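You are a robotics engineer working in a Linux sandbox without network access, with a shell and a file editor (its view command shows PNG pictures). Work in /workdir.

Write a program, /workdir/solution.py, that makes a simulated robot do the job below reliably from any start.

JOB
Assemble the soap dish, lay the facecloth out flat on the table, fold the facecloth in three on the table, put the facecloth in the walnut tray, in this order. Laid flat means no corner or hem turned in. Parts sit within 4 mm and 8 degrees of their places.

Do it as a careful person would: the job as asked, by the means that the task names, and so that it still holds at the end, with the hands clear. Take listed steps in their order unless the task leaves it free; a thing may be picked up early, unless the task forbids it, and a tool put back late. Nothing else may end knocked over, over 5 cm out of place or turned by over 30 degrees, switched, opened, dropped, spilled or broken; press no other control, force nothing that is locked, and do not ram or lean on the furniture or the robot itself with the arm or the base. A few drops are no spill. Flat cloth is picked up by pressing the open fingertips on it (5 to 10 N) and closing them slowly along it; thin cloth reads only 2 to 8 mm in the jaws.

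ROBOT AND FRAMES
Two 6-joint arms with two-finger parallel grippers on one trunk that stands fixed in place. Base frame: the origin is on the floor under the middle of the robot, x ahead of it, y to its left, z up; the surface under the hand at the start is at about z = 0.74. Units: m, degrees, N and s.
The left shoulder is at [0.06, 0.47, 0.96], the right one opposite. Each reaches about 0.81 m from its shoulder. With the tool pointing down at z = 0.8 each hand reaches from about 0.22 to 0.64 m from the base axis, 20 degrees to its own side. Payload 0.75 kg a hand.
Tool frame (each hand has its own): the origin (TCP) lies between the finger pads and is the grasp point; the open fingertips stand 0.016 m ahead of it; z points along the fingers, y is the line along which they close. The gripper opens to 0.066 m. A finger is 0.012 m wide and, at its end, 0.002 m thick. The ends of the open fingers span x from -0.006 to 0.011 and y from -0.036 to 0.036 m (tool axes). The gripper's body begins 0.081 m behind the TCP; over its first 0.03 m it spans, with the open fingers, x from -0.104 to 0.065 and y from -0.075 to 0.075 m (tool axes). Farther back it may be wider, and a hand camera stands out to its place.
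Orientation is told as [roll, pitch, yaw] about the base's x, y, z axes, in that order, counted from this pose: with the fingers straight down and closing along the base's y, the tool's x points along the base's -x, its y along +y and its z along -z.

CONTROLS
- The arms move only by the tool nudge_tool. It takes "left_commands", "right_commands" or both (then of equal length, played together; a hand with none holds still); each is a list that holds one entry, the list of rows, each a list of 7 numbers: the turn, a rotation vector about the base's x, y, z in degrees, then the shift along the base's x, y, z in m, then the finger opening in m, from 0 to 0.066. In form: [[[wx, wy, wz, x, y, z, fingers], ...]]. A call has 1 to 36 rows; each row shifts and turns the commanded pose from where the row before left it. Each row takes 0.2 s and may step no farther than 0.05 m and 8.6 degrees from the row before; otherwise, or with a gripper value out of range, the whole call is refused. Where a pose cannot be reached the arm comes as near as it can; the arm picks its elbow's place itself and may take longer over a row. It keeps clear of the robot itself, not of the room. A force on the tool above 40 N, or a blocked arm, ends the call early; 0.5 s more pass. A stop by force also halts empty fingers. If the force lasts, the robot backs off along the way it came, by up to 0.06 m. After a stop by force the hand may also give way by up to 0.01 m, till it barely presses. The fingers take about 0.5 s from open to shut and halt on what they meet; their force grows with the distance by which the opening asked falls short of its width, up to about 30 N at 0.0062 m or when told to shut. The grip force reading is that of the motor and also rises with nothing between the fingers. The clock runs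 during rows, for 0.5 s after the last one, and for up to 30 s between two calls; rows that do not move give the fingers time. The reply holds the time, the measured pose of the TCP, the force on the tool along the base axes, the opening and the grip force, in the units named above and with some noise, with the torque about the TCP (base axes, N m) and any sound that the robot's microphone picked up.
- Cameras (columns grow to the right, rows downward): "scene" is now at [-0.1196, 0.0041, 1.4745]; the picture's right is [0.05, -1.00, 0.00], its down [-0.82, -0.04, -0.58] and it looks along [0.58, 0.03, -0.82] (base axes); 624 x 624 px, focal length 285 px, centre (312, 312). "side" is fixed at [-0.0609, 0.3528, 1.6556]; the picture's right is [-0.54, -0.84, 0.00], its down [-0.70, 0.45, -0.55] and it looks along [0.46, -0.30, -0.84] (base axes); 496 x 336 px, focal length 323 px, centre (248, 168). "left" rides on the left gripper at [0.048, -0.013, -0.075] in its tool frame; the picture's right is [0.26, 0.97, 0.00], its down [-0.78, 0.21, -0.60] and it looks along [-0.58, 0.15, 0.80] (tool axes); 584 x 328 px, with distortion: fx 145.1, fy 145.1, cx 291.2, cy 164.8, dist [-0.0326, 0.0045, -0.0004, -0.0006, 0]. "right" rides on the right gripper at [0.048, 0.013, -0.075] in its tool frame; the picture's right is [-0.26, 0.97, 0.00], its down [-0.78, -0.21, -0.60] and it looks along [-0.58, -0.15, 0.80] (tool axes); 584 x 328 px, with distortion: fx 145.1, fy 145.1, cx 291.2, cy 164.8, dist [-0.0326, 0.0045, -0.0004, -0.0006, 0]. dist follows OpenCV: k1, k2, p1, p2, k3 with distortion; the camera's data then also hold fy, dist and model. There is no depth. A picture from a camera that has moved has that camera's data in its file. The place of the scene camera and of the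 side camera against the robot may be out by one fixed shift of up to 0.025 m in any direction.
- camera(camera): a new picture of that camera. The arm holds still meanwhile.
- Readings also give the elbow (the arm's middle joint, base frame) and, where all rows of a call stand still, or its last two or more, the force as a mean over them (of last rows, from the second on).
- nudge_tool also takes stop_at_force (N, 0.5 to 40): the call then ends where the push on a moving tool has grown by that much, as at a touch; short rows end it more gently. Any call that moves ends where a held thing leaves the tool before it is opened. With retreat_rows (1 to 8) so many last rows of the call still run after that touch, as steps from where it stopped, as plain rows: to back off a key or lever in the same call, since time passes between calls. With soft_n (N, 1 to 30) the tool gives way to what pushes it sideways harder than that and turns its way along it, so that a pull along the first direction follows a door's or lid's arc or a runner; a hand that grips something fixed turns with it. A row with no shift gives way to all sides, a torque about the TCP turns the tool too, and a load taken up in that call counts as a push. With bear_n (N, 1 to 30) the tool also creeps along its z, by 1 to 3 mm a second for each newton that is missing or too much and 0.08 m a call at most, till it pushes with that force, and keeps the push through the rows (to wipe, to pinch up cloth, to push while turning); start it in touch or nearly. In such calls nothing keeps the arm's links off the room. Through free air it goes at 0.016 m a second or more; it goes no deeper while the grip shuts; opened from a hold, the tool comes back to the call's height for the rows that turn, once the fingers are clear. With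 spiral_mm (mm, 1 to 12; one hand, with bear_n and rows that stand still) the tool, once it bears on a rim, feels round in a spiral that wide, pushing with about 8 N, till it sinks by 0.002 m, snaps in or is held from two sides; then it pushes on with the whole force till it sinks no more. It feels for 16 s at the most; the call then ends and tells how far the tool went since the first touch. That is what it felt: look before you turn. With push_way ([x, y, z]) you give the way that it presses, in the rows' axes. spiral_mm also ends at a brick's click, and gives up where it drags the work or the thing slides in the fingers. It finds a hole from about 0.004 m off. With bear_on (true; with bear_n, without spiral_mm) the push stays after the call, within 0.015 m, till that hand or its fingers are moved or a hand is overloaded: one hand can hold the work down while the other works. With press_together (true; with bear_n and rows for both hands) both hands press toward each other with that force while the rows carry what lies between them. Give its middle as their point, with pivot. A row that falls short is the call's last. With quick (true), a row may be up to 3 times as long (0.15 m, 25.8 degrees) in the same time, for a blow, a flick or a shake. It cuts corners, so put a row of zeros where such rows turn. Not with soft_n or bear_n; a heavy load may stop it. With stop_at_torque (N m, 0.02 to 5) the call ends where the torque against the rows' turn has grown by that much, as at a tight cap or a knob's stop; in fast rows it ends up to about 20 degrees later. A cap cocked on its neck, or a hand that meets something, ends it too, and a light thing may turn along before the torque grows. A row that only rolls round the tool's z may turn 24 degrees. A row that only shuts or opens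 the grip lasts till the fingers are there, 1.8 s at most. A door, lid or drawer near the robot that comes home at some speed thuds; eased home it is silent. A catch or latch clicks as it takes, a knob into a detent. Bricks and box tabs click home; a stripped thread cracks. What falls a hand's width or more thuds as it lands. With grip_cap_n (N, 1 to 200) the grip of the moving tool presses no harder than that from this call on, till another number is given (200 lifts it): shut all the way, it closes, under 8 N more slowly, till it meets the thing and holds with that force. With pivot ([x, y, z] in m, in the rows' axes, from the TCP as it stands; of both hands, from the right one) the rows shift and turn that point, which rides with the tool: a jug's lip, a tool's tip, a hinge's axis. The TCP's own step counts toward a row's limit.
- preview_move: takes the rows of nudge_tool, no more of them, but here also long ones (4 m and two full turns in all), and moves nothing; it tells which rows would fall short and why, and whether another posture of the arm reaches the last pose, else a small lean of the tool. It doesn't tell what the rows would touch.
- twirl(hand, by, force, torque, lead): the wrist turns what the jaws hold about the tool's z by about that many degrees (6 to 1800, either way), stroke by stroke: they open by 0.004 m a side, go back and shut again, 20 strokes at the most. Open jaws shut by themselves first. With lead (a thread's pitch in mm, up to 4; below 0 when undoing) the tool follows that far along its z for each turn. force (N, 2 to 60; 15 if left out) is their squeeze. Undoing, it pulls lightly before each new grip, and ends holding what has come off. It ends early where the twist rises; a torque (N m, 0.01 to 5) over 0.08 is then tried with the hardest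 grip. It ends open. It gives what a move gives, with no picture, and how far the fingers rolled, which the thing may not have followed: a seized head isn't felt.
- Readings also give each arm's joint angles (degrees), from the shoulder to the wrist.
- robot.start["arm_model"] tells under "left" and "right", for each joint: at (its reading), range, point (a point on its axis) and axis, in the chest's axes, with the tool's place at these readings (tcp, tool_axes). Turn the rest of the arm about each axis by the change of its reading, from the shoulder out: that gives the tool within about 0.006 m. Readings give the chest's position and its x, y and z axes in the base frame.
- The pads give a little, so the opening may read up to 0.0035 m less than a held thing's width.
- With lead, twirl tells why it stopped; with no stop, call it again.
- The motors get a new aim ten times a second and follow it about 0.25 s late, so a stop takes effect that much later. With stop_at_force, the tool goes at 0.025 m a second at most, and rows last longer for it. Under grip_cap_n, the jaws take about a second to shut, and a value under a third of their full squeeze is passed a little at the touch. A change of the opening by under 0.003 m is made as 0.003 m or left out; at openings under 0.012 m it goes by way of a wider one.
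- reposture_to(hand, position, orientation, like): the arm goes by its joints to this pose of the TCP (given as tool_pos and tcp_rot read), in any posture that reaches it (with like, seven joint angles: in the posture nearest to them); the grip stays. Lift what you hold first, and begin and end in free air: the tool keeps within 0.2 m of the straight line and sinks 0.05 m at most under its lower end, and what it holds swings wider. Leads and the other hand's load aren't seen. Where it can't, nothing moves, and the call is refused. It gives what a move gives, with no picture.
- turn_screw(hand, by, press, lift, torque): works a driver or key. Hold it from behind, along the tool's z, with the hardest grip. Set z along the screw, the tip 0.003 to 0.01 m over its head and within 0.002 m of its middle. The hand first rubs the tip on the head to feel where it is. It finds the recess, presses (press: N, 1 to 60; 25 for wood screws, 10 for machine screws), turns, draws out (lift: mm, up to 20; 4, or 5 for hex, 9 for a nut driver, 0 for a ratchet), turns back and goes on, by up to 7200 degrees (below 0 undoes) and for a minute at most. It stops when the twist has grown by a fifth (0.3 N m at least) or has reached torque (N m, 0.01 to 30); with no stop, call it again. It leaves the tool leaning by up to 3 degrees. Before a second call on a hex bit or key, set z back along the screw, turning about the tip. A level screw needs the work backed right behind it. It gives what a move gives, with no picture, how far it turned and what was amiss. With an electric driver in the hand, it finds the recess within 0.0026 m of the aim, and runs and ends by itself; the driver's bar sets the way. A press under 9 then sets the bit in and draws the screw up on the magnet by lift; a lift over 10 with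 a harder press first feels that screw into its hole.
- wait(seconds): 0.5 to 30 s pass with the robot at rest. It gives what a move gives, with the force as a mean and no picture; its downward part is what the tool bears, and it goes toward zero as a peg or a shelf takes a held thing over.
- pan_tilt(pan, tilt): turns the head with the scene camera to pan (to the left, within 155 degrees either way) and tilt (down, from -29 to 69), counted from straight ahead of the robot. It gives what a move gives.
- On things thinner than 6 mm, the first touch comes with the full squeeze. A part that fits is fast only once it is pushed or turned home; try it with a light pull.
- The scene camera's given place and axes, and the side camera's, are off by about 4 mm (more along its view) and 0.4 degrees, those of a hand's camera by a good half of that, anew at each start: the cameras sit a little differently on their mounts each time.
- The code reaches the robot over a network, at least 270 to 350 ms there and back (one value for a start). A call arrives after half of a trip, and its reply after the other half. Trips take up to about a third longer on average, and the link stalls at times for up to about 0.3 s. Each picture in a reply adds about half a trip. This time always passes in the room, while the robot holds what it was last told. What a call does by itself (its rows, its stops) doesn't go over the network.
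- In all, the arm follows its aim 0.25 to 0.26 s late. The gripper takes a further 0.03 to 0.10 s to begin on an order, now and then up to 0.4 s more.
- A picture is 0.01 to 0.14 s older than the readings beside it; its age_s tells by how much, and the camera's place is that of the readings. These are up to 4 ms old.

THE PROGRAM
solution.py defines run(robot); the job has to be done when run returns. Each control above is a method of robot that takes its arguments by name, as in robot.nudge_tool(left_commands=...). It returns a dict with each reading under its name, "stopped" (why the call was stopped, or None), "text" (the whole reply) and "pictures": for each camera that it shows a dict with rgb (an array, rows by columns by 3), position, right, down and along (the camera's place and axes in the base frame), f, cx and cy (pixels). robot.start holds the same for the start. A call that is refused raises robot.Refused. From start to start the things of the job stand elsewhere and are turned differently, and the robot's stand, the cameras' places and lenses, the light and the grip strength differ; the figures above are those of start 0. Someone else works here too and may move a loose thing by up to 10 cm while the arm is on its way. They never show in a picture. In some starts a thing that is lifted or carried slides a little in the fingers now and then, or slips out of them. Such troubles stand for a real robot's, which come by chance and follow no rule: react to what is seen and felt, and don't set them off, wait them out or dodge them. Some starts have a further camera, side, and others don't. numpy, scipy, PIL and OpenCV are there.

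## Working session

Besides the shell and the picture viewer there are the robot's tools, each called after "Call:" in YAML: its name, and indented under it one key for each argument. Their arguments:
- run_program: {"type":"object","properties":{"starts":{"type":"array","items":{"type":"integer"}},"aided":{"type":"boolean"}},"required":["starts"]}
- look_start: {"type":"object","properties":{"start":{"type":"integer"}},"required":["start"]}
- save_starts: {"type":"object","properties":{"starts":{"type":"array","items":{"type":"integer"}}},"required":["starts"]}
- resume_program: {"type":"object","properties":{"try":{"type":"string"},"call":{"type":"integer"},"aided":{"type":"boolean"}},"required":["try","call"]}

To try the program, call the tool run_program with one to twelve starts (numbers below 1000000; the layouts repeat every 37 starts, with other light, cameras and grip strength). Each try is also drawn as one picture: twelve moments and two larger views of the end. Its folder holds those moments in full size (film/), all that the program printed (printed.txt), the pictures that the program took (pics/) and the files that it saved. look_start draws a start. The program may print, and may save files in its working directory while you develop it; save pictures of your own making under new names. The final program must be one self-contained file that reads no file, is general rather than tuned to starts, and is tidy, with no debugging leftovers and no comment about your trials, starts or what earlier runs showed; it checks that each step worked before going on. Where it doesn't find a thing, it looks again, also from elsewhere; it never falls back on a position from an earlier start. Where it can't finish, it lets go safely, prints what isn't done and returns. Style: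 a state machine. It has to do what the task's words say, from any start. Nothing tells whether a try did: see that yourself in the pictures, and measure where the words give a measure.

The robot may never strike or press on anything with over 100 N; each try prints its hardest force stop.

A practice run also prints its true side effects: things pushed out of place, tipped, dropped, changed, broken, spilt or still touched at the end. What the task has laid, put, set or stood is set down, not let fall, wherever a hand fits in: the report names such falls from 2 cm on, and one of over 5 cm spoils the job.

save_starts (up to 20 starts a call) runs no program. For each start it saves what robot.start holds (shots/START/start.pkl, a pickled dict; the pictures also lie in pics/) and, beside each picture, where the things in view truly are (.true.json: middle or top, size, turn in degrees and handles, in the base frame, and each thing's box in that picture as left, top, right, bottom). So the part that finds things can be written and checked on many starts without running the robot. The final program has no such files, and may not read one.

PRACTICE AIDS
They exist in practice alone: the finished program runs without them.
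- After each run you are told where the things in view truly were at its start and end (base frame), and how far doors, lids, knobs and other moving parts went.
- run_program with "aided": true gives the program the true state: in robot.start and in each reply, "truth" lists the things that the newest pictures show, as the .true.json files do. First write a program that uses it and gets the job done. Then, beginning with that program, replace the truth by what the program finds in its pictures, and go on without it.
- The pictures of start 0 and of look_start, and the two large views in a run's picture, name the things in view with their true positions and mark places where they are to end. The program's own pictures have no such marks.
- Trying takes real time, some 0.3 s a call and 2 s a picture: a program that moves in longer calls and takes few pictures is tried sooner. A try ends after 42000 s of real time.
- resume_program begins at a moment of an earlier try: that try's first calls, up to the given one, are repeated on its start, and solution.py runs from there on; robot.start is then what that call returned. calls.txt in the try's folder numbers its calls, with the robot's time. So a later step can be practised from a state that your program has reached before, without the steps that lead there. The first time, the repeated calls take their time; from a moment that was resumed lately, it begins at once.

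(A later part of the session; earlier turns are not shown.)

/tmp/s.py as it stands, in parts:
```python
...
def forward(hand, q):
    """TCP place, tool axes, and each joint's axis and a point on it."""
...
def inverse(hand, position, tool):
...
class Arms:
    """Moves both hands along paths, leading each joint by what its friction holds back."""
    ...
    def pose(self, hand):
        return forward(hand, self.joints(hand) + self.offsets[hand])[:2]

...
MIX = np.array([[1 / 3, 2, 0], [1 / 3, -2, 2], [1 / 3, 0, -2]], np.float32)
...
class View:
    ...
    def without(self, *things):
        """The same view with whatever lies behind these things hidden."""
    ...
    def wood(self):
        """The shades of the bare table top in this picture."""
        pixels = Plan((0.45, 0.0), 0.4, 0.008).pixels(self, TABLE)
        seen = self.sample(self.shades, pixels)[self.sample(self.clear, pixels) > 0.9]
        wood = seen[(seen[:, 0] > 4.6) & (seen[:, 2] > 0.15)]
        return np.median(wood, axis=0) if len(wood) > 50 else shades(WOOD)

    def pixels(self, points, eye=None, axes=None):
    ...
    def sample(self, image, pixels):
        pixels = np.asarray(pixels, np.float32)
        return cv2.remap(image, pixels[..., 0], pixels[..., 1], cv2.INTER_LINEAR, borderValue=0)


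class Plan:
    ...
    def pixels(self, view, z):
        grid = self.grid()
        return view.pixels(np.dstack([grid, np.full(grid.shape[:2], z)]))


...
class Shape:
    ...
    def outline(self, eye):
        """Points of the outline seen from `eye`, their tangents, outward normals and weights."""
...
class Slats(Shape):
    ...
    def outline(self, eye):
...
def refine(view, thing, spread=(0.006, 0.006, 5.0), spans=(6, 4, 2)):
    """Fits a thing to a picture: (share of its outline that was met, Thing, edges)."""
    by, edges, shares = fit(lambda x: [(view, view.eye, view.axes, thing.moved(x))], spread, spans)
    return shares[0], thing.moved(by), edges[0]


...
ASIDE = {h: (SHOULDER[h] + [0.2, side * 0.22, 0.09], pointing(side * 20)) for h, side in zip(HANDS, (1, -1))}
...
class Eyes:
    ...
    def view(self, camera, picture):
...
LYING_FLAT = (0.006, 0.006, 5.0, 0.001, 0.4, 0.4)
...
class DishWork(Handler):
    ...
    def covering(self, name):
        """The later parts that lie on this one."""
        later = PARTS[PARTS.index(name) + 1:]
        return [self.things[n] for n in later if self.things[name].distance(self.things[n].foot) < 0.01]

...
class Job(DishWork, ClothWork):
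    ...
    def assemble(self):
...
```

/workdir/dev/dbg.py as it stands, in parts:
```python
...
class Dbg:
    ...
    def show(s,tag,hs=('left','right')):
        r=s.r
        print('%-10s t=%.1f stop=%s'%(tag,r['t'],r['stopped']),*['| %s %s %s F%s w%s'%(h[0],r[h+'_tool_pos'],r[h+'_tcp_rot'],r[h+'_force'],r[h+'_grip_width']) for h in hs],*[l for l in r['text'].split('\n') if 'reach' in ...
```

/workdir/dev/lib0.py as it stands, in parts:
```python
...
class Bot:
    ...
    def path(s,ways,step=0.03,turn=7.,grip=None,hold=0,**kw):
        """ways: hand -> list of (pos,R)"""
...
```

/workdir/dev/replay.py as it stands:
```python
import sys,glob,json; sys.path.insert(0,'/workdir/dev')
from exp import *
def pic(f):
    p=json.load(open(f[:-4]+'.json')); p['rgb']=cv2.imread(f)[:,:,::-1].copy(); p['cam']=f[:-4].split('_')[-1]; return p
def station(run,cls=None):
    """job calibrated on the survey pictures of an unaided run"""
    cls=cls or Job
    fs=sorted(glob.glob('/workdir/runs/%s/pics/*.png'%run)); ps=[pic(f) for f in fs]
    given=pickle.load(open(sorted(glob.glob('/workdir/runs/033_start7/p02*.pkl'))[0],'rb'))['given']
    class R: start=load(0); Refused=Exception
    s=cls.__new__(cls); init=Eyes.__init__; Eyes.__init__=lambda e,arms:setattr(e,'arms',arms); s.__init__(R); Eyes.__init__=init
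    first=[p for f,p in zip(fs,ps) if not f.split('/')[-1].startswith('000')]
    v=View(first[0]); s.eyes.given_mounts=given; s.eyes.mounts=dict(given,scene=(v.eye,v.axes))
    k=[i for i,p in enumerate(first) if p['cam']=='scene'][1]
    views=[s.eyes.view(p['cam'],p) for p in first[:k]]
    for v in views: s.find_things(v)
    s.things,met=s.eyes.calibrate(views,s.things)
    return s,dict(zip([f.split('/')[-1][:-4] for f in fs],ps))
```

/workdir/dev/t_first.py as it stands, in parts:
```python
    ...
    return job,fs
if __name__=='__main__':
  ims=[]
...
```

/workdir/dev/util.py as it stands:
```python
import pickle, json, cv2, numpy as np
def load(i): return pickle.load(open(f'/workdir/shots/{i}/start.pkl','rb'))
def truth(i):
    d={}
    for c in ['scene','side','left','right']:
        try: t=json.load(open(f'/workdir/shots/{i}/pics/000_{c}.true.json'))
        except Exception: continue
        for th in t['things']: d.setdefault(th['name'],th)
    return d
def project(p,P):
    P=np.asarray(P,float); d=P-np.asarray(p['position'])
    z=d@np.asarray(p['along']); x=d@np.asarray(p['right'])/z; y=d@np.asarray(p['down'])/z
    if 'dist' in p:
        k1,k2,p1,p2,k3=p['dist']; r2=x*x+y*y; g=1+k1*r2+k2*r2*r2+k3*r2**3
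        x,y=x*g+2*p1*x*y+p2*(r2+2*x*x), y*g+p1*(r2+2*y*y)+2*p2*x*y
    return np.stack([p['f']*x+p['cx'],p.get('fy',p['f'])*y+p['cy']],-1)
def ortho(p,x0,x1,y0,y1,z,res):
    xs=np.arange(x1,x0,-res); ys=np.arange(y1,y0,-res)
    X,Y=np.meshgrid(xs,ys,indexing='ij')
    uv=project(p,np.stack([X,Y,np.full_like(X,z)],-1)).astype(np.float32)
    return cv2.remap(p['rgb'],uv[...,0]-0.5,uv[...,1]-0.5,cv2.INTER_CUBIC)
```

View /workdir/view/s.png

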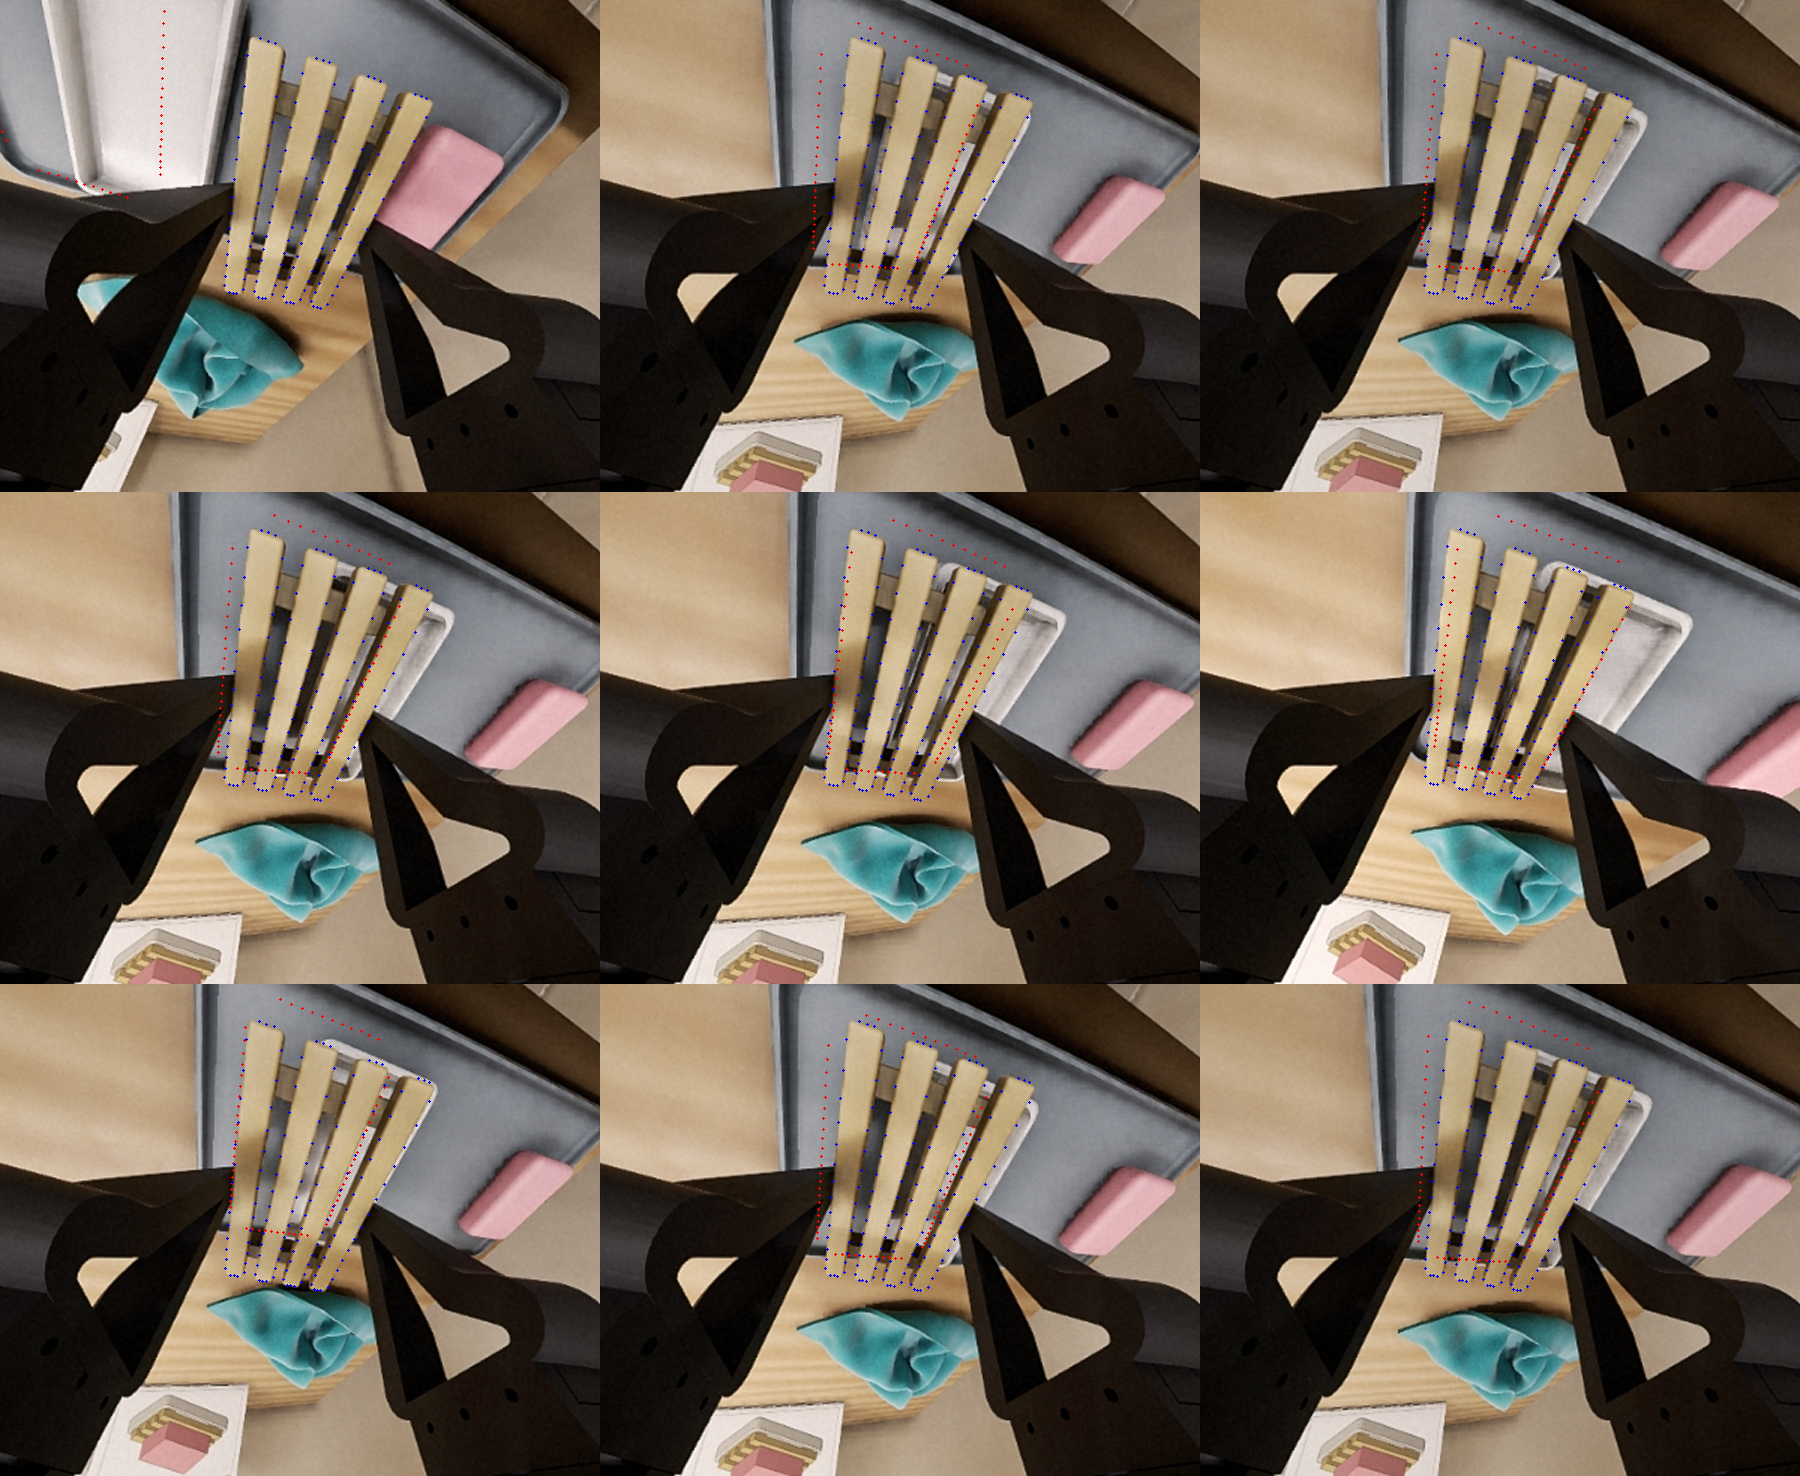

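```bash
cd /workdir/dev && cat > rerun.py <<'E'
"""replays the assembly logic on the pictures of an unaided run"""
from replay import *
class Out(Exception): pass
def rig(run,cls=None,after=None):
    s,P=station(run,cls)
    keys=[k for k in P if not k.startswith('000')]
    scenes=[k for k in keys if k.endswith('scene')]
    s.queue=keys[keys.index(scenes[1])+1:]; s.P=P; s.last=None; s.key=None
    a=s.arms; a.q=None
    def look(camera):
        if not s.queue or not s.queue[0].endswith(camera): raise Out('%s wanted, %s next'%(camera,s.queue[:1]))
        s.key=s.queue.pop(0); v=s.eyes.view(camera,P[s.key]); s.last=v
        if camera=='left': a.q=v.joints
        if after: after(s,v)
        return v
    def go(goals,**k):
        if 'left' in goals:
            a.q=inverse('left',*goals['left'])-a.offsets['left']
            if s.queue and s.queue[0].endswith('left'):
                q=s.eyes.view('left',P[s.queue[0]]).joints
                if np.linalg.norm(forward('left',q)[0]-forward('left',a.q)[0])<0.012: a.q=q
        return True
    s.eyes.look=look; a.go=go; a.joints=lambda h:a.q; a.jaws=lambda *x,**k:True
    s.grips=lambda n:True
    return s
def draw(view,things,k=1.5):
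    img=cv2.resize(np.uint8(view.rgb[:,:,::-1]),None,fx=k,fy=k,interpolation=cv2.INTER_CUBIC)
    for t,c in things:
        pts=t.shape.outline((view.eye-t.foot)@t.axes)[0]
        for p in view.pixels(t.foot+pts@t.axes.T): cv2.circle(img,tuple(np.int32((p+0.5)*k)),1,c,-1)
    return img
def sheet(ims,cols,f='/workdir/view/s.png'):
    ims=ims+[ims[0]*0]*(-len(ims)%cols)
    cv2.imwrite(f,np.vstack([np.hstack(ims[i:i+cols]) for i in range(0,len(ims),cols)]))
E
cat > t_409.py <<'E'
from rerun import *
ims=[]
class J(Job):
    def examine(s,name):
        ok=super().examine(name); print('   examine',name,ok,s.key)
        im=draw(s.last,[(s.things['dish'],(0,0,255)),(s.things['rack'],(255,0,0))],1.2)[:330,130:580].copy()
        cv2.putText(im,'%s %s %s'%(s.key[:3],name,ok),(5,20),0,0.6,(0,255,0),2); ims.append(im)
        return ok
s=rig('065_start409',J)
try:
    for i in range(18): print('== assemble'); print(s.assemble())
except Out as e: print(e)
sheet(ims[:16],4)
E
python3 t_409.py | grep -v "  off " | head -120
```

```text
== assemble
      dish [281.3 236.5 745.7] yaw 2.1 tilt 0.0 quality 1.00
   examine dish True 023_left
      rack [295.6 352.7 746.1] yaw 7.4 tilt 0.1 quality 1.00
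   examine rack True 026_left
      rack [295.9 352.7 746. ] yaw 7.5 tilt 0.1 quality 0.95
      dish again [-4.5 -0.2  0. ] 0.16 of 0.34
      dish again [-4.6 -0.2  0. ] 0.14 of 0.31
      dish again [-4.5 -0.2  0. ] 0.14 of 0.34
assemble
== assemble
      rack [282.8 240.2 768.7] yaw 0.4 tilt 30.6 quality 0.64
      dish [276.5 226.3 746. ] yaw 1.1 tilt 0.0 quality 0.92
   examine dish True 097_left
      rack [282.9 240.1 768.8] yaw 0.6 tilt 30.4 quality 0.60
   examine rack True 101_left
      rack [283.  212.1 753.8] yaw 0.2 tilt 27.1 quality 0.73
assemble
== assemble
      rack [283.  240.4 768. ] yaw 0.3 tilt 30.3 quality 0.71
      dish [276.  226.2 746. ] yaw 1.0 tilt 0.0 quality 0.91
   examine dish True 110_left
      rack [283.1 239.7 767.5] yaw 0.4 tilt 28.9 quality 0.59
   examine rack True 114_left
      rack [281.8 239.4 767. ] yaw 1.0 tilt 27.5 quality 0.61
left wanted, ['122_scene'] next
```

View /workdir/view/s.png

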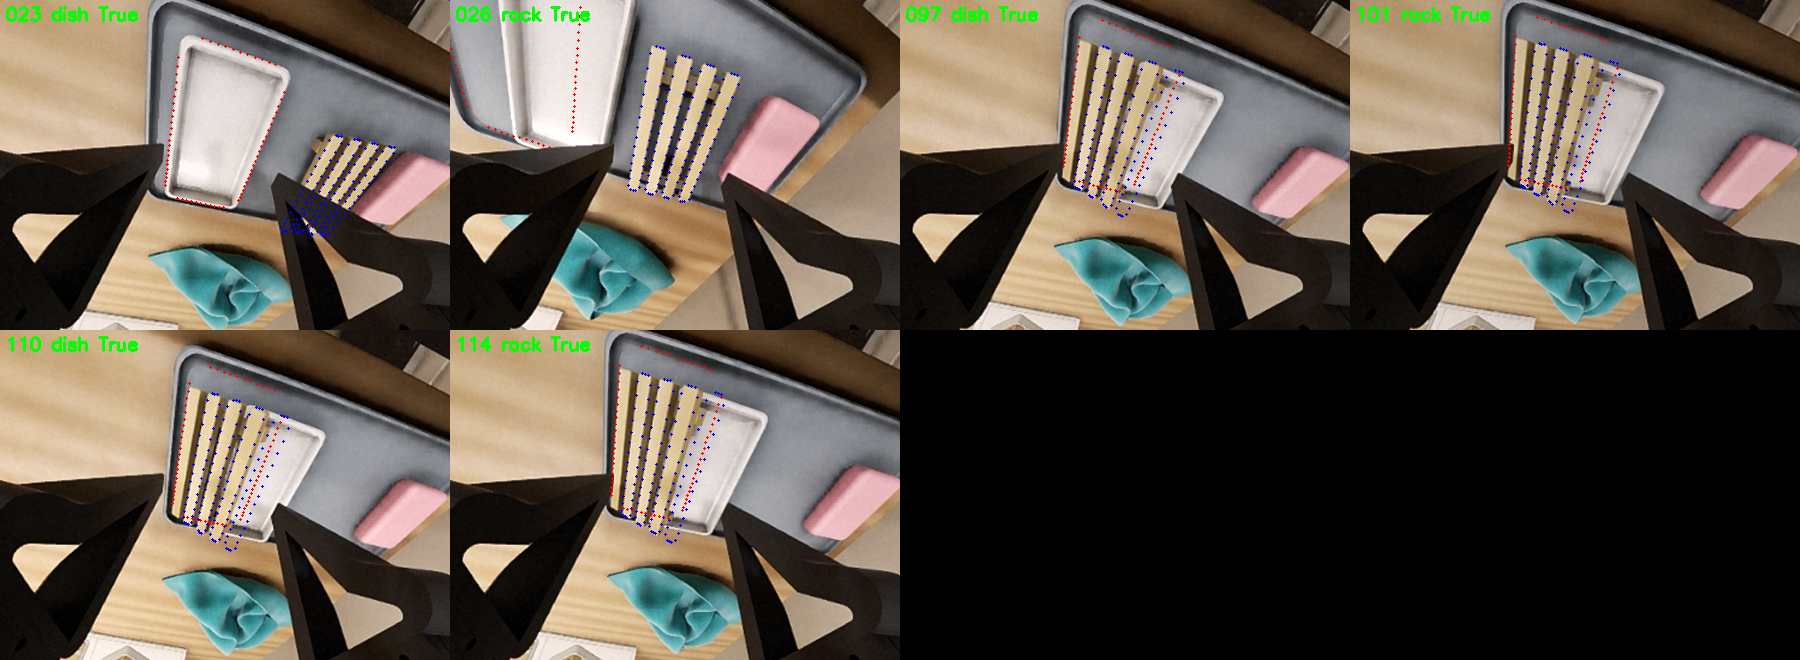

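```bash
cd /workdir/dev && nproc && cat > t_white.py <<'E'
from rerun import *
import multiprocessing as mp, io, contextlib
cv2.setNumThreads(1)
def lines(view,thing):
    """for each visible outline point: best (light, blue) relative to the wood within 3.5 px"""
    points,tan,out,w=thing.shape.outline((view.eye-thing.foot)@thing.axes)
    place=lambda p:view.pixels(thing.foot+p@thing.axes.T)
    px=place(points); al=place(points+0.001*tan)-px
    n=al[:,::-1]*[1,-1]/np.linalg.norm(al,axis=1,keepdims=True)
    L=px[:,None]+np.arange(-3.5,3.6,0.5)[:,None]*n[:,None]
    c=np.log(12+view.sample(view.rgb,L))-view.wood@np.linalg.inv(MIX)
    ok=view.sample(view.clear,px[None])[0]>0.99
    return c[...,2].max(1)[ok],w[ok]
def one(run):
    rec=[]
    class J(Job):
        def recognise(s,view,name):
            t=super().recognise(view,name)
            if name=='dish' and t is not None:
                bare=view.without(*s.covering('dish'))
                rec.append(('rec%d'%len(s.covering('dish')),run,s.key,*lines(bare,t)))
                if not s.covering('dish'):
                    tray=s.things['grey tray']; rec.append(('tray',run,s.key,*lines(view.without(t,s.things['rack'],s.things['soap']),tray)))
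            return t
        def dish_stays(s,view,name):
            v=view.without(*{s.things[name],*s.covering('dish')})
            rec.append(('stay_'+name,run,s.key,*lines(v,refine(v,s.things['dish'],LYING_FLAT)[1])))
            return super().dish_stays(view,name)
    with contextlib.redirect_stdout(io.StringIO()):
        try:
            s=rig(run,J)
            for i in range(18):
                if s.assemble()!='assemble': break
        except Out as e: rec.append(('out',run,str(e),[],[]))
        except Exception as e: rec.append(('err',run,repr(e),[],[]))
    return rec
if __name__=='__main__':
    runs=[d.split('/')[-1] for d in sorted(glob.glob('/workdir/runs/06[01245]_*'))]
    with mp.Pool(os.cpu_count()) as p: R=sum(p.map(one,runs),[])
    pickle.dump(R,open('/tmp/white.pkl','wb'))
E
time OMP_NUM_THREADS=1 python3 t_white.py
python3 - <<'E'
import pickle,numpy as np
R=pickle.load(open('/tmp/white.pkl','rb'))
for r in R:
    if r[0] in('out','err'): print(r[:3])
for k in ('rec0','rec1','rec2','stay_rack','stay_soap','tray'):
    X=[r for r in R if r[0]==k and len(r[3])>3]
    print(k,len(X),'all',np.percentile(np.concatenate([r[3] for r in X]),[1,5,25,50,75,95,99]).round(2))
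    m=sorted((round(float(np.median(r[3])),2),r[1],r[2]) for r in X); print('   low',m[:6],'\n   high',m[-3:])
E
```

```text
2
('out', '060_start245', "left wanted, ['135_scene'] next")
('out', '062_start270', "scene wanted, ['110_left'] next")
('out', '064_start326', "left wanted, ['119_scene'] next")
('out', '064_start331', "scene wanted, ['144_left'] next")
('out', '064_start341', "left wanted, ['100_scene'] next")
('out', '065_start409', "left wanted, ['122_scene'] next")
rec0 63 all [0.16 0.31 0.48 0.57 0.63 0.71 0.78]
   low [(0.17, '065_start407', '106_left'), (0.3, '065_start407', '092_left'), (0.32, '060_start244', '023_left'), (0.34, '065_start420', '022_left'), (0.43, '065_start409', '023_left'), (0.44, '060_start238', '023_left')] 
   high [(0.71, '061_start249', '023_left'), (0.72, '061_start252', '023_left'), (0.78, '065_start412', '023_left')]
rec1 73 all [-0.46  0.2   0.38  0.5   0.58  0.68  0.75]
   low [(-0.37, '064_start331', '117_left'), (-0.31, '062_start270', '089_left'), (0.13, '065_start409', '110_left'), (0.19, '065_start407', '088_left'), (0.19, '065_start409', '097_left'), (0.27, '060_start244', '062_left')] 
   high [(0.64, '062_start264', '061_left'), (0.66, '060_start243', '063_left'), (0.7, '065_start412', '062_left')]
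rec2 53 all [-0.58  0.32  0.46  0.53  0.6   0.68  0.75]
   low [(-0.56, '064_start323', '126_left'), (0.29, '060_start244', '097_left'), (0.38, '060_start238', '097_left'), (0.38, '061_start256', '108_left'), (0.38, '065_start420', '209_left'), (0.42, '064_start329', '110_left')] 
   high [(0.65, '060_start243', '097_left'), (0.65, '061_start249', '097_left'), (0.72, '065_start412', '097_left')]
stay_rack 69 all [-0.93 -0.41  0.39  0.46  0.53  0.62  0.67]
   low [(-0.47, '062_start270', '050_left'), (-0.45, '065_start421', '049_left'), (0.08, '065_start409', '045_left'), (0.08, '065_start409', '081_left'), (0.1, '065_start409', '063_left'), (0.15, '062_start267', '044_left')] 
   high [(0.63, '061_start250', '045_left'), (0.66, '061_start252', '045_left'), (0.66, '065_start412', '045_left')]
stay_soap 69 all [-0.94 -0.25  0.4   0.49  0.55  0.64  0.69]
   low [(-0.64, '064_start331', '089_left'), (-0.61, '064_start326', '089_left'), (-0.56, '060_start245', '105_left'), (-0.21, '065_start416', '093_left'), (0.08, '064_start329', '089_left'), (0.22, '062_start267', '083_left')] 
   high [(0.64, '061_start250', '084_left'), (0.66, '060_start243', '084_left'), (0.68, '065_start412', '084_left')]
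tray 63 all [-1.27 -0.63 -0.05  0.14  0.28  0.39  0.46]
   low [(-0.77, '064_start323', '023_left'), (-0.72, '061_start249', '023_left'), (-0.51, '060_start240', '022_left'), (-0.17, '061_start250', '023_left'), (-0.16, '062_start267', '023_left'), (-0.15, '060_start242', '023_left')] 
   high [(0.33, '062_start264', '022_left'), (0.35, '064_start319', '023_left'), (0.39, '065_start412', '023_left')]
real	8m5.777s
user	14m46.051s
sys	0m4.640s
```

```bash
cd /workdir/dev && cat > t_cache.py <<'E'
from rerun import *
import multiprocessing as mp, io, contextlib
cv2.setNumThreads(1)
def one(run):
    rec=[]
    def keep(s,kind,name,res):
        rec.append(dict(kind=kind,name=name,run=run,key=s.key,things={n:(t.foot,t.axes) for n,t in s.things.items()},mounts=s.eyes.mounts,given=s.eyes.given_mounts,offsets=s.arms.offsets,res=res))
    class J(Job):
        def recognise(s,view,name):
            t=super().recognise(view,name); keep(s,'rec',name,t and (t.foot,t.axes)); return t
        def dish_stays(s,view,name):
            r=super().dish_stays(view,name); keep(s,'stay',name,r); return r
        def bring(s,goal,*a):
            v=super().bring(goal,*a); keep(s,'bring',goal.name,None); return v
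    with contextlib.redirect_stdout(io.StringIO()):
        try:
            s=rig(run,J)
            for i in range(18):
                if s.assemble()!='assemble': break
        except Out as e: pass
    return rec
if __name__=='__main__':
    runs=[d.split('/')[-1] for d in sorted(glob.glob('/workdir/runs/06[01245]_*'))]
    with mp.Pool(2) as p: R=sum(p.map(one,runs,1),[])
    pickle.dump(R,open('/workdir/dev/asm_cache.pkl','wb'))
E
(OMP_NUM_THREADS=1 nohup python3 t_cache.py > /tmp/cache.log 2>&1 &)
cat t_seq.py; cd /workdir && python3 dev/t_seq.py 420
```

```text
import sys,glob,json,cv2,numpy as np
import importlib.util
sp=importlib.util.spec_from_file_location('S','/tmp/s.py'); S=importlib.util.module_from_spec(sp); sp.loader.exec_module(S)
def pic(f):
    p=json.load(open(f[:-4]+'.json')); p['rgb']=cv2.imread(f)[:,:,::-1].copy(); return p
rows=[]
for s in sys.argv[1].split(','):
    d=sorted(glob.glob('/workdir/runs/*_start%s'%s))[-1]
    fs=sorted(glob.glob(d+'/pics/*_scene.png'))[3:-4]
    row=[]
    for f in fs:
        v=S.View(pic(f)); plan=S.Plan((0.48,0.05),0.36,0.0042)
        im=cv2.remap(cv2.GaussianBlur(v.rgb,(0,0),0.5),*np.moveaxis(np.float32(plan.pixels(v,0.745)),-1,0),cv2.INTER_LINEAR)[::-1,::-1][22:-22]
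        im=np.uint8(np.clip(im,0,255)).copy()
        cv2.putText(im,s+' '+f.split('/')[-1][:3],(3,12),0,0.42,(255,0,0),1); row.append(im)
    rows.append(row)
n=max(map(len,rows))
cv2.imwrite('/workdir/view/s.png',np.vstack([np.hstack(r+[0*r[0]]*(n-len(r))) for r in rows])[:,:,::-1])
```

View /workdir/view/s.png

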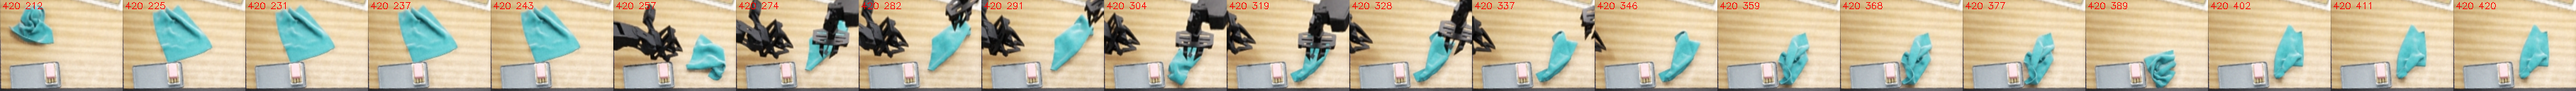

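```bash
cd /workdir && python3 - <<'E'
import glob,cv2,numpy as np
fs=sorted(glob.glob('runs/065_start420/pics/*_scene.png'))[3:]
ims=[]
for f in fs[:20]:
    im=cv2.imread(f)[110:450,90:534].copy(); cv2.putText(im,f.split('/')[-1][:3],(3,20),0,0.7,(0,0,255),2); ims.append(im)
cv2.imwrite('view/s.png',np.vstack([np.hstack(ims[i:i+4]) for i in range(0,20,4)]))
E
ls runs/065_start420/pics | grep png | tr '\n' ' '; awk 'NR>=135 && NR<=250' runs/065_start420/calls.txt | tr '\n' ';'
```

```text
000_left.png 000_right.png 000_scene.png 000_side.png 002_scene.png 005_left.png 006_right.png 008_left.png 009_right.png 012_left.png 015_right.png 018_scene.png 022_left.png 025_left.png 029_left.png 037_left.png 040_left.png 044_left.png 047_left.png 051_left.png 055_left.png 061_left.png 065_left.png 068_left.png 074_left.png 078_left.png 082_left.png 088_left.png 091_left.png 095_left.png 101_left.png 104_left.png 108_left.png 114_left.png 117_left.png 121_left.png 126_left.png 130_left.png 133_left.png 139_left.png 142_left.png 146_left.png 151_left.png 155_left.png 158_left.png 164_left.png 167_left.png 170_left.png 177_left.png 180_left.png 184_left.png 187_left.png 190_left.png 194_left.png 197_left.png 200_left.png 203_left.png 209_left.png 212_scene.png 214_left.png 225_scene.png 227_left.png 231_scene.png 233_left.png 237_scene.png 239_left.png 243_scene.png 257_scene.png 259_right.png 274_scene.png 276_right.png 282_scene.png 291_scene.png 304_scene.png 306_right.png 319_scene.png 328_scene.png 337_scene.png 346_scene.png 359_scene.png 368_scene.png 377_scene.png 389_scene.png 391_right.png 402_scene.png 411_scene.png 420_scene.png 429_scene.png 439_scene.png 441_right.png 451_scene.png 453_right.png 464_scene.png 466_right.png 135 211.8 s nudge_tool;136 213.1 s wait;137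 213.4 s camera;138 215.8 s nudge_tool;139 217.2 s wait;140 217.5 s camera;141 219.7 s nudge_tool;142 221.0 s wait;143 221.3 s camera;144 223.5 s nudge_tool;145 224.9 s wait;146 226.8 s nudge_tool;147 228.4 s nudge_tool;148 229.7 s wait;149 230.1 s camera;150 233.7 s nudge_tool;151 235.0 s wait;152 235.3 s camera;153 237.0 s nudge_tool;154 238.3 s wait;155 238.7 s camera;156 240.3 s nudge_tool;157 241.7 s wait;158 242.0 s camera;159 243.7 s nudge_tool;160 245.0 s wait;161 245.3 s camera;162 246.6 s nudge_tool;163 247.9 s wait;164 248.2 s camera;165 249.9 s nudge_tool;166 251.2 s wait;167 251.5 s camera;168 253.2 s nudge_tool;169 254.5 s wait;170 254.8 s camera;171 256.5 s nudge_tool;172 257.8 s wait;173 258.1 s camera;174 259.8 s nudge_tool;175 261.2 s nudge_tool;176 262.2 s nudge_tool;177 263.6 s wait;178 263.9 s camera;179 269.5 s nudge_tool;180 270.7 s nudge_tool;181 271.0 s camera;182 277.9 s nudge_tool;183 278.3 s camera;184 279.7 s nudge_tool;185 281.1 s nudge_tool;186 282.9 s nudge_tool;187 295.9 s nudge_tool;188 299.9 s nudge_tool;189 306.1 s nudge_tool;190 307.9 s nudge_tool;191 314.4 s nudge_tool;192 314.7 s camera;193 321.6 s nudge_tool;194 321.9 s camera;195 323.6 s nudge_tool;196 325.0 s nudge_tool;197 330.3 s nudge_tool;198 330.6 s camera;199 337.7 s nudge_tool;200 338.0 s camera;201 339.5 s nudge_tool;202 340.9 s nudge_tool;203 346.2 s nudge_tool;204 346.5 s camera;205 353.6 s nudge_tool;206 353.9 s camera;207 355.7 s nudge_tool;208 357.1 s nudge_tool;209 362.4 s nudge_tool;210 362.7 s camera;211 368.6 s nudge_tool;212 373.2 s nudge_tool;213 375.0 s nudge_tool;214 384.8 s nudge_tool;215 394.1 s nudge_tool;216 396.0 s nudge_tool;217 397.6 s nudge_tool;218 399.7 s nudge_tool;219 402.9 s nudge_tool;220 404.1 s nudge_tool;221 405.8 s nudge_tool;222 406.1 s camera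;223 412.6 s nudge_tool;224 412.9 s camera;225 414.5 s nudge_tool;226 416.0 s nudge_tool;227 417.9 s nudge_tool;228 425.7 s nudge_tool;229 434.9 s nudge_tool;230 437.5 s nudge_tool;231 438.6 s nudge_tool;232 439.6 s nudge_tool;233 441.2 s nudge_tool;234 442.4 s nudge_tool;235 443.5 s nudge_tool;236 444.7 s nudge_tool;237 446.0 s nudge_tool;238 446.3 s camera;239 450.4 s nudge_tool;240 450.7 s camera;241 452.4 s nudge_tool;242 453.8 s nudge_tool;243 454.8 s nudge_tool;244 455.9 s nudge_tool;245 457.1 s nudge_tool;246 457.4 s camera;247 460.6 s nudge_tool;248 461.6 s nudge_tool;249 462.8 s nudge_tool;250 464.2 s nudge_tool;
```

View /workdir/view/s.png

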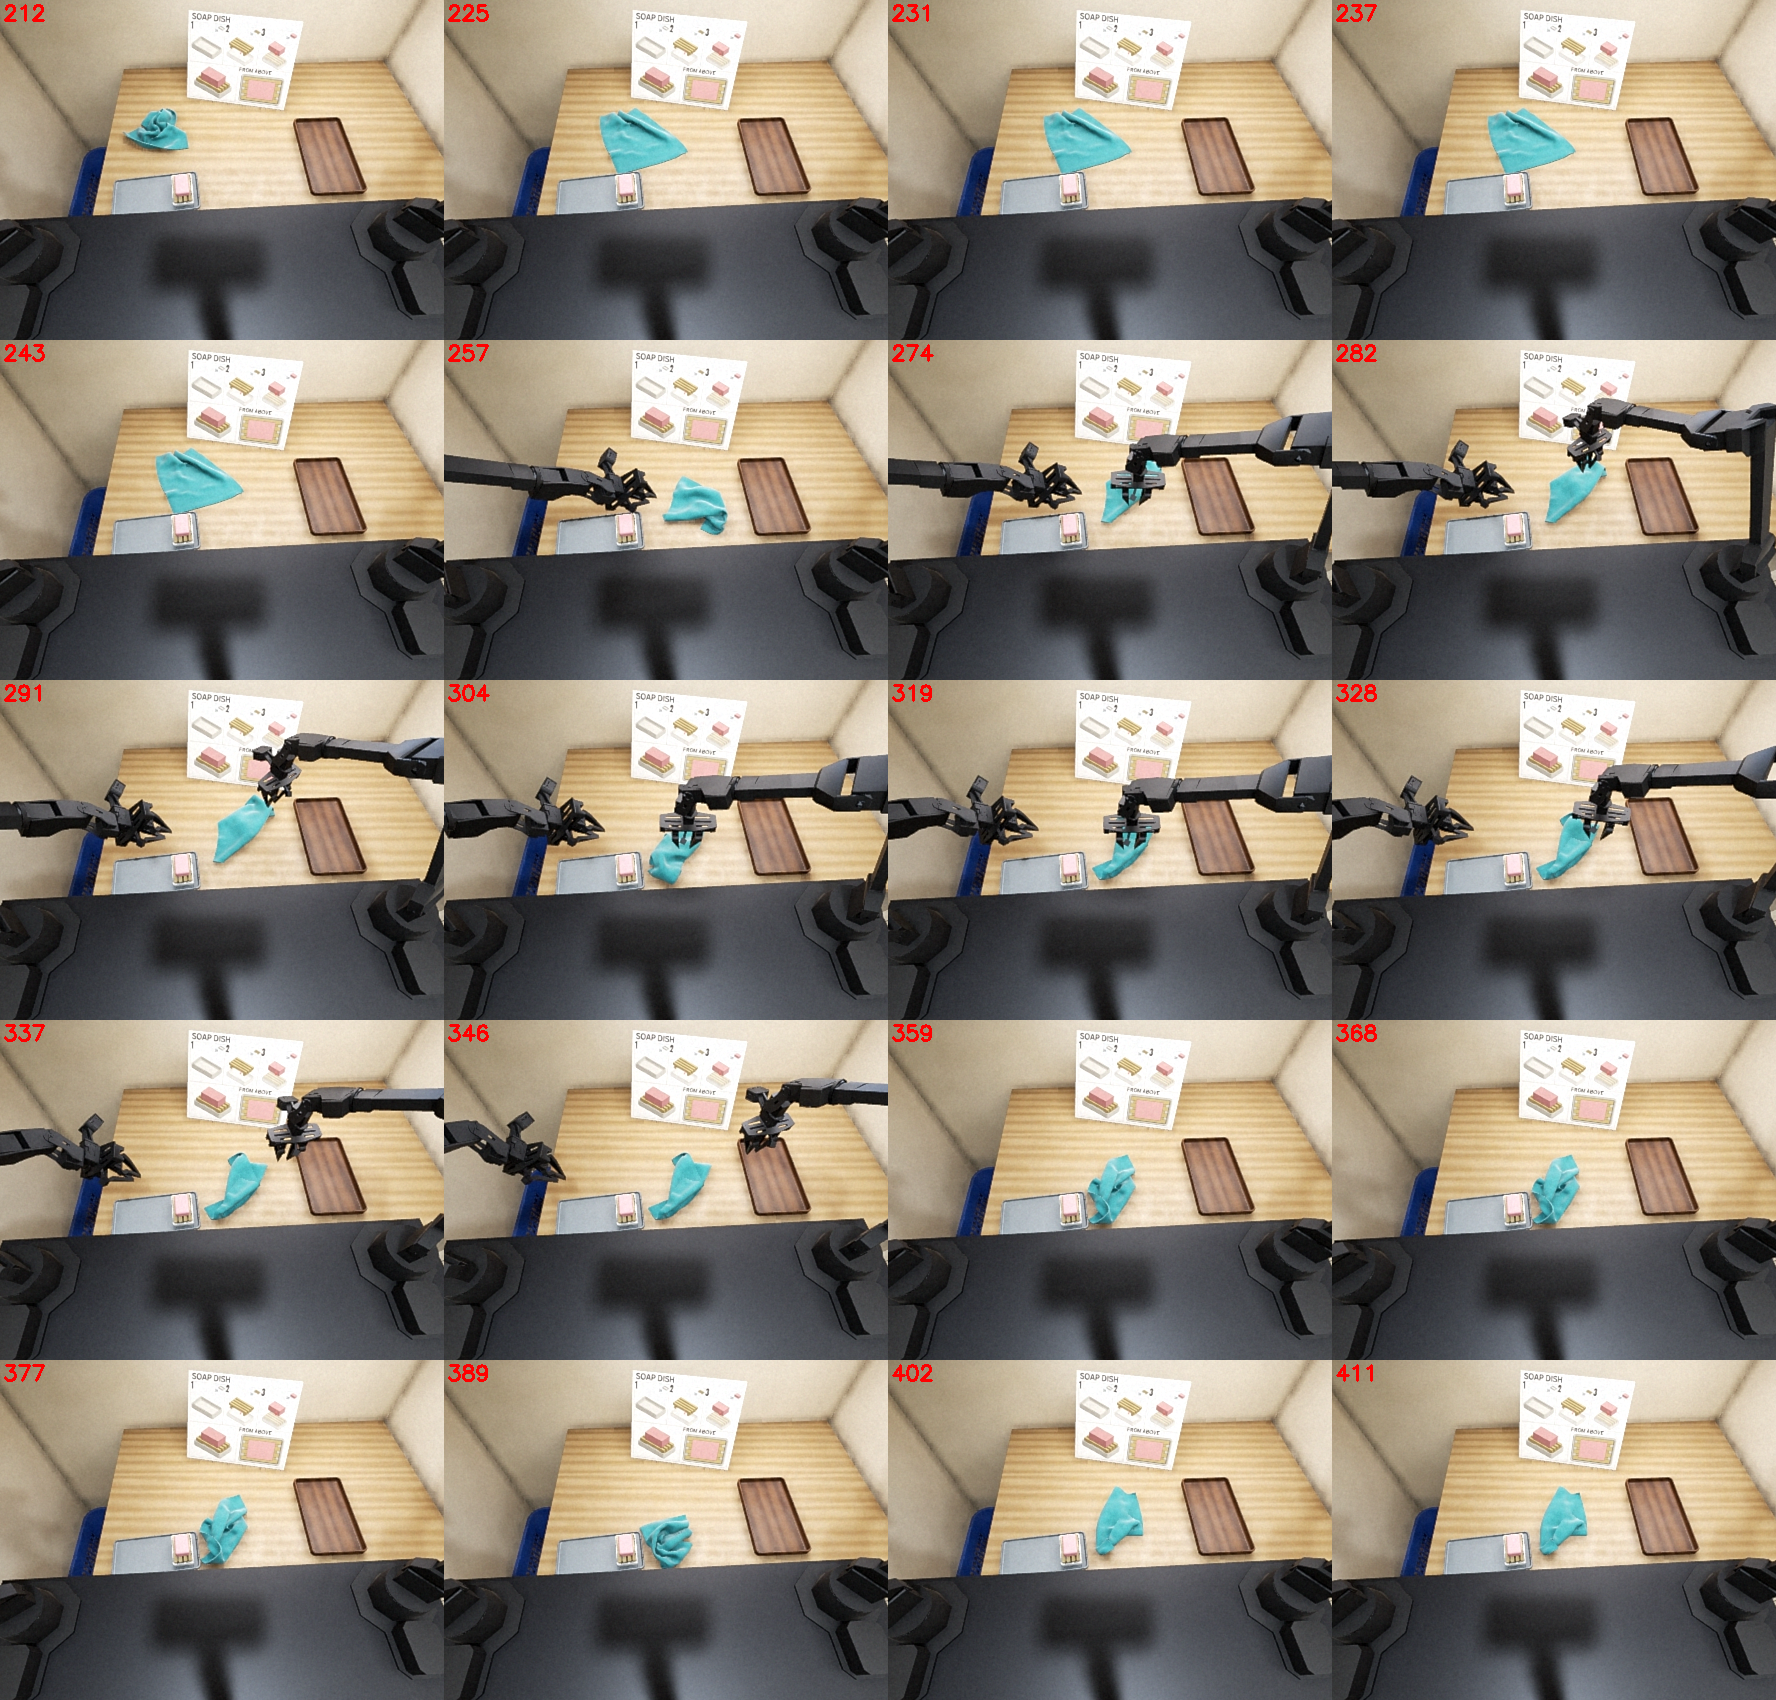

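```bash
cd /workdir && cp solution.py dev/v24.py.txt && cat > solution.py <<'E'
import sys; sys.path.insert(0,'/workdir/dev')
from exp import *
def run(robot):
    print(robot.start['text'][:1500])
    a=Arms(robot)
    print('model',inverse('left',*a.pose('left')).round(1))
    send=robot.nudge_tool
    a.go(ASIDE,step=0.03)
    print(a.reply['text'][:1800])
E
```

```text
(no output)
```

Call:
resume_program:
  try: "065_start420"
  call: 218

```text
start 420: the program ran to its end; ended at 403 s after 1 calls; force stops 0; side effects: none; picture: runs/067_start420/film.png
truly, at the start (base frame, m): china soap dish middle [0.295, 0.114, 0.755], turned 5.0 degrees; bamboo soap rack middle [0.287, 0.214, 0.756], turned 5.0 degrees; pink rose soap middle [0.279, 0.302, 0.758], turned 5.0 degrees; facecloth middle [0.582, 0.212, 0.757], its own corners [[0.692, 0.181, 0.747], [0.6, 0.258, 0.743], [0.561, 0.345, 0.768], [0.486, 0.093, 0.744]], 36% lying open; table top [0.588, -0.229, 0.74], turned 90.0 degrees; walnut tray top [0.424, -0.421, 0.746], turned 89.0 degrees; grey soap tray middle [0.287, 0.202, 0.746], turned -85.0 degrees
truly, at the end (base frame, m): china soap dish middle [0.295, 0.112, 0.755], turned 5.0 degrees; bamboo soap rack middle [0.293, 0.112, 0.762], turned 5.0 degrees; pink rose soap middle [0.294, 0.11, 0.785], turned 5.0 degrees; facecloth middle [0.377, -0.155, 0.757], its own corners [[0.536, -0.102, 0.743], [0.357, -0.013, 0.744], [0.29, -0.141, 0.743], [0.428, -0.16, 0.743]], 41% lying open; table top [0.588, -0.229, 0.74], turned 90.0 degrees; walnut tray top [0.424, -0.421, 0.746], turned 89.0 degrees; grey soap tray middle [0.288, 0.202, 0.746], turned -85.0 degrees; walnut tray middle [0.424, -0.421, 0.753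], turned -91.0 degrees
t: 399.7
left_tool_pos: [0.3174, -0.2109, 0.8476]
left_tcp_rot: [-59.3, -19.8, 9.6]
left_force: [5.1, -21.3, -8.5]
left_wrist_torque: [-0.23, 0.0, 0.06]
left_grip_width: 0.0297
left_gripper_force: 0.0
left_joint angles: [69.4, 56.6, 0.0, 59.5, -5.3, 2.6, 72.7]
left_elbow: [0.1601, 0.2051, 1.0759]
right_tool_pos: [0.2606, -0.6867, 1.0622]
right_tcp_rot: [0.9, 0.6, -17.8]
right_force: [-1.7, 2.0, -0.1]
right_wrist_torque: [-0.04, 0.01, 0.03]
right_grip_width: 0.0301
right_gripper_force: 0.1
right_joint angles: [-47.5, -11.4, 0.0, 102.2, 0.5, 90.3, -29.8]
right_elbow: [0.059, -0.4688, 1.2662]
left joints allow a turn about the tool's z of: [270.0, -120.0]
right joints allow a turn about the tool's z of: [200.0, -140.0]
chest position: [-0.0, -0.0001, 0.96]
chest axes: [[1.0, 0.0, 0.0], [0.0, 1.0, 0.0], [0.0, 0.0, 1.0]]
head pan, tilt: [-2.9, 61.9]
model [-69.4  56.6  59.4   6.6   2.7 -74. ]
t: 402.5
left_tool_pos: [0.2954, -0.0141, 0.8872]
left_tcp_rot: [-46.7, -13.6, 10.0]
left_force: [0.1, -3.0, -3.5]
left_wrist_torque: [0.02, -0.1, 0.22]
left_grip_width: 0.0297
left_gripper_force: 0.0
left_joint angles: [62.8, 21.2, 0.0, 110.0, -100.2, -3.6, 168.6]
left_elbow: [0.1351, 0.324, 1.218]
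left hand out of reach, approached as far as the arm can: row 7 (row 7: joint 6 at its end (1 is at the shoulder); short by 0.01 m and 1.0 degrees)
right_tool_pos: [0.2614, -0.6878, 1.0612]
right_tcp_rot: [0.8, 0.3, -18.1]
right_force: [2.3, -2.3, 4.8]
right_wrist_torque: [0.28, 0.23, 0.01]
right_grip_width: 0.0301
right_gripper_force: 0.0
right_joint angles: [-47.5, -11.4, 0.0, 102.4, 0.5, 89.7, -29.5]
right_elbow: [0.059, -0.4688, 1.2662]
left joints allow a turn about the tool's z of: [360.0, -10.0]
right joints allow a turn about the tool's z of: [200.0, -140.0]
chest position: [-0.0, -0.0001, 0.96]
chest axes: [[1.0, 0.0, 0.0], [0.0, 1.0, 0.0], [0.0, 0.0, 1.0]]
head pan, tilt: [-2.9, 61.9]
```

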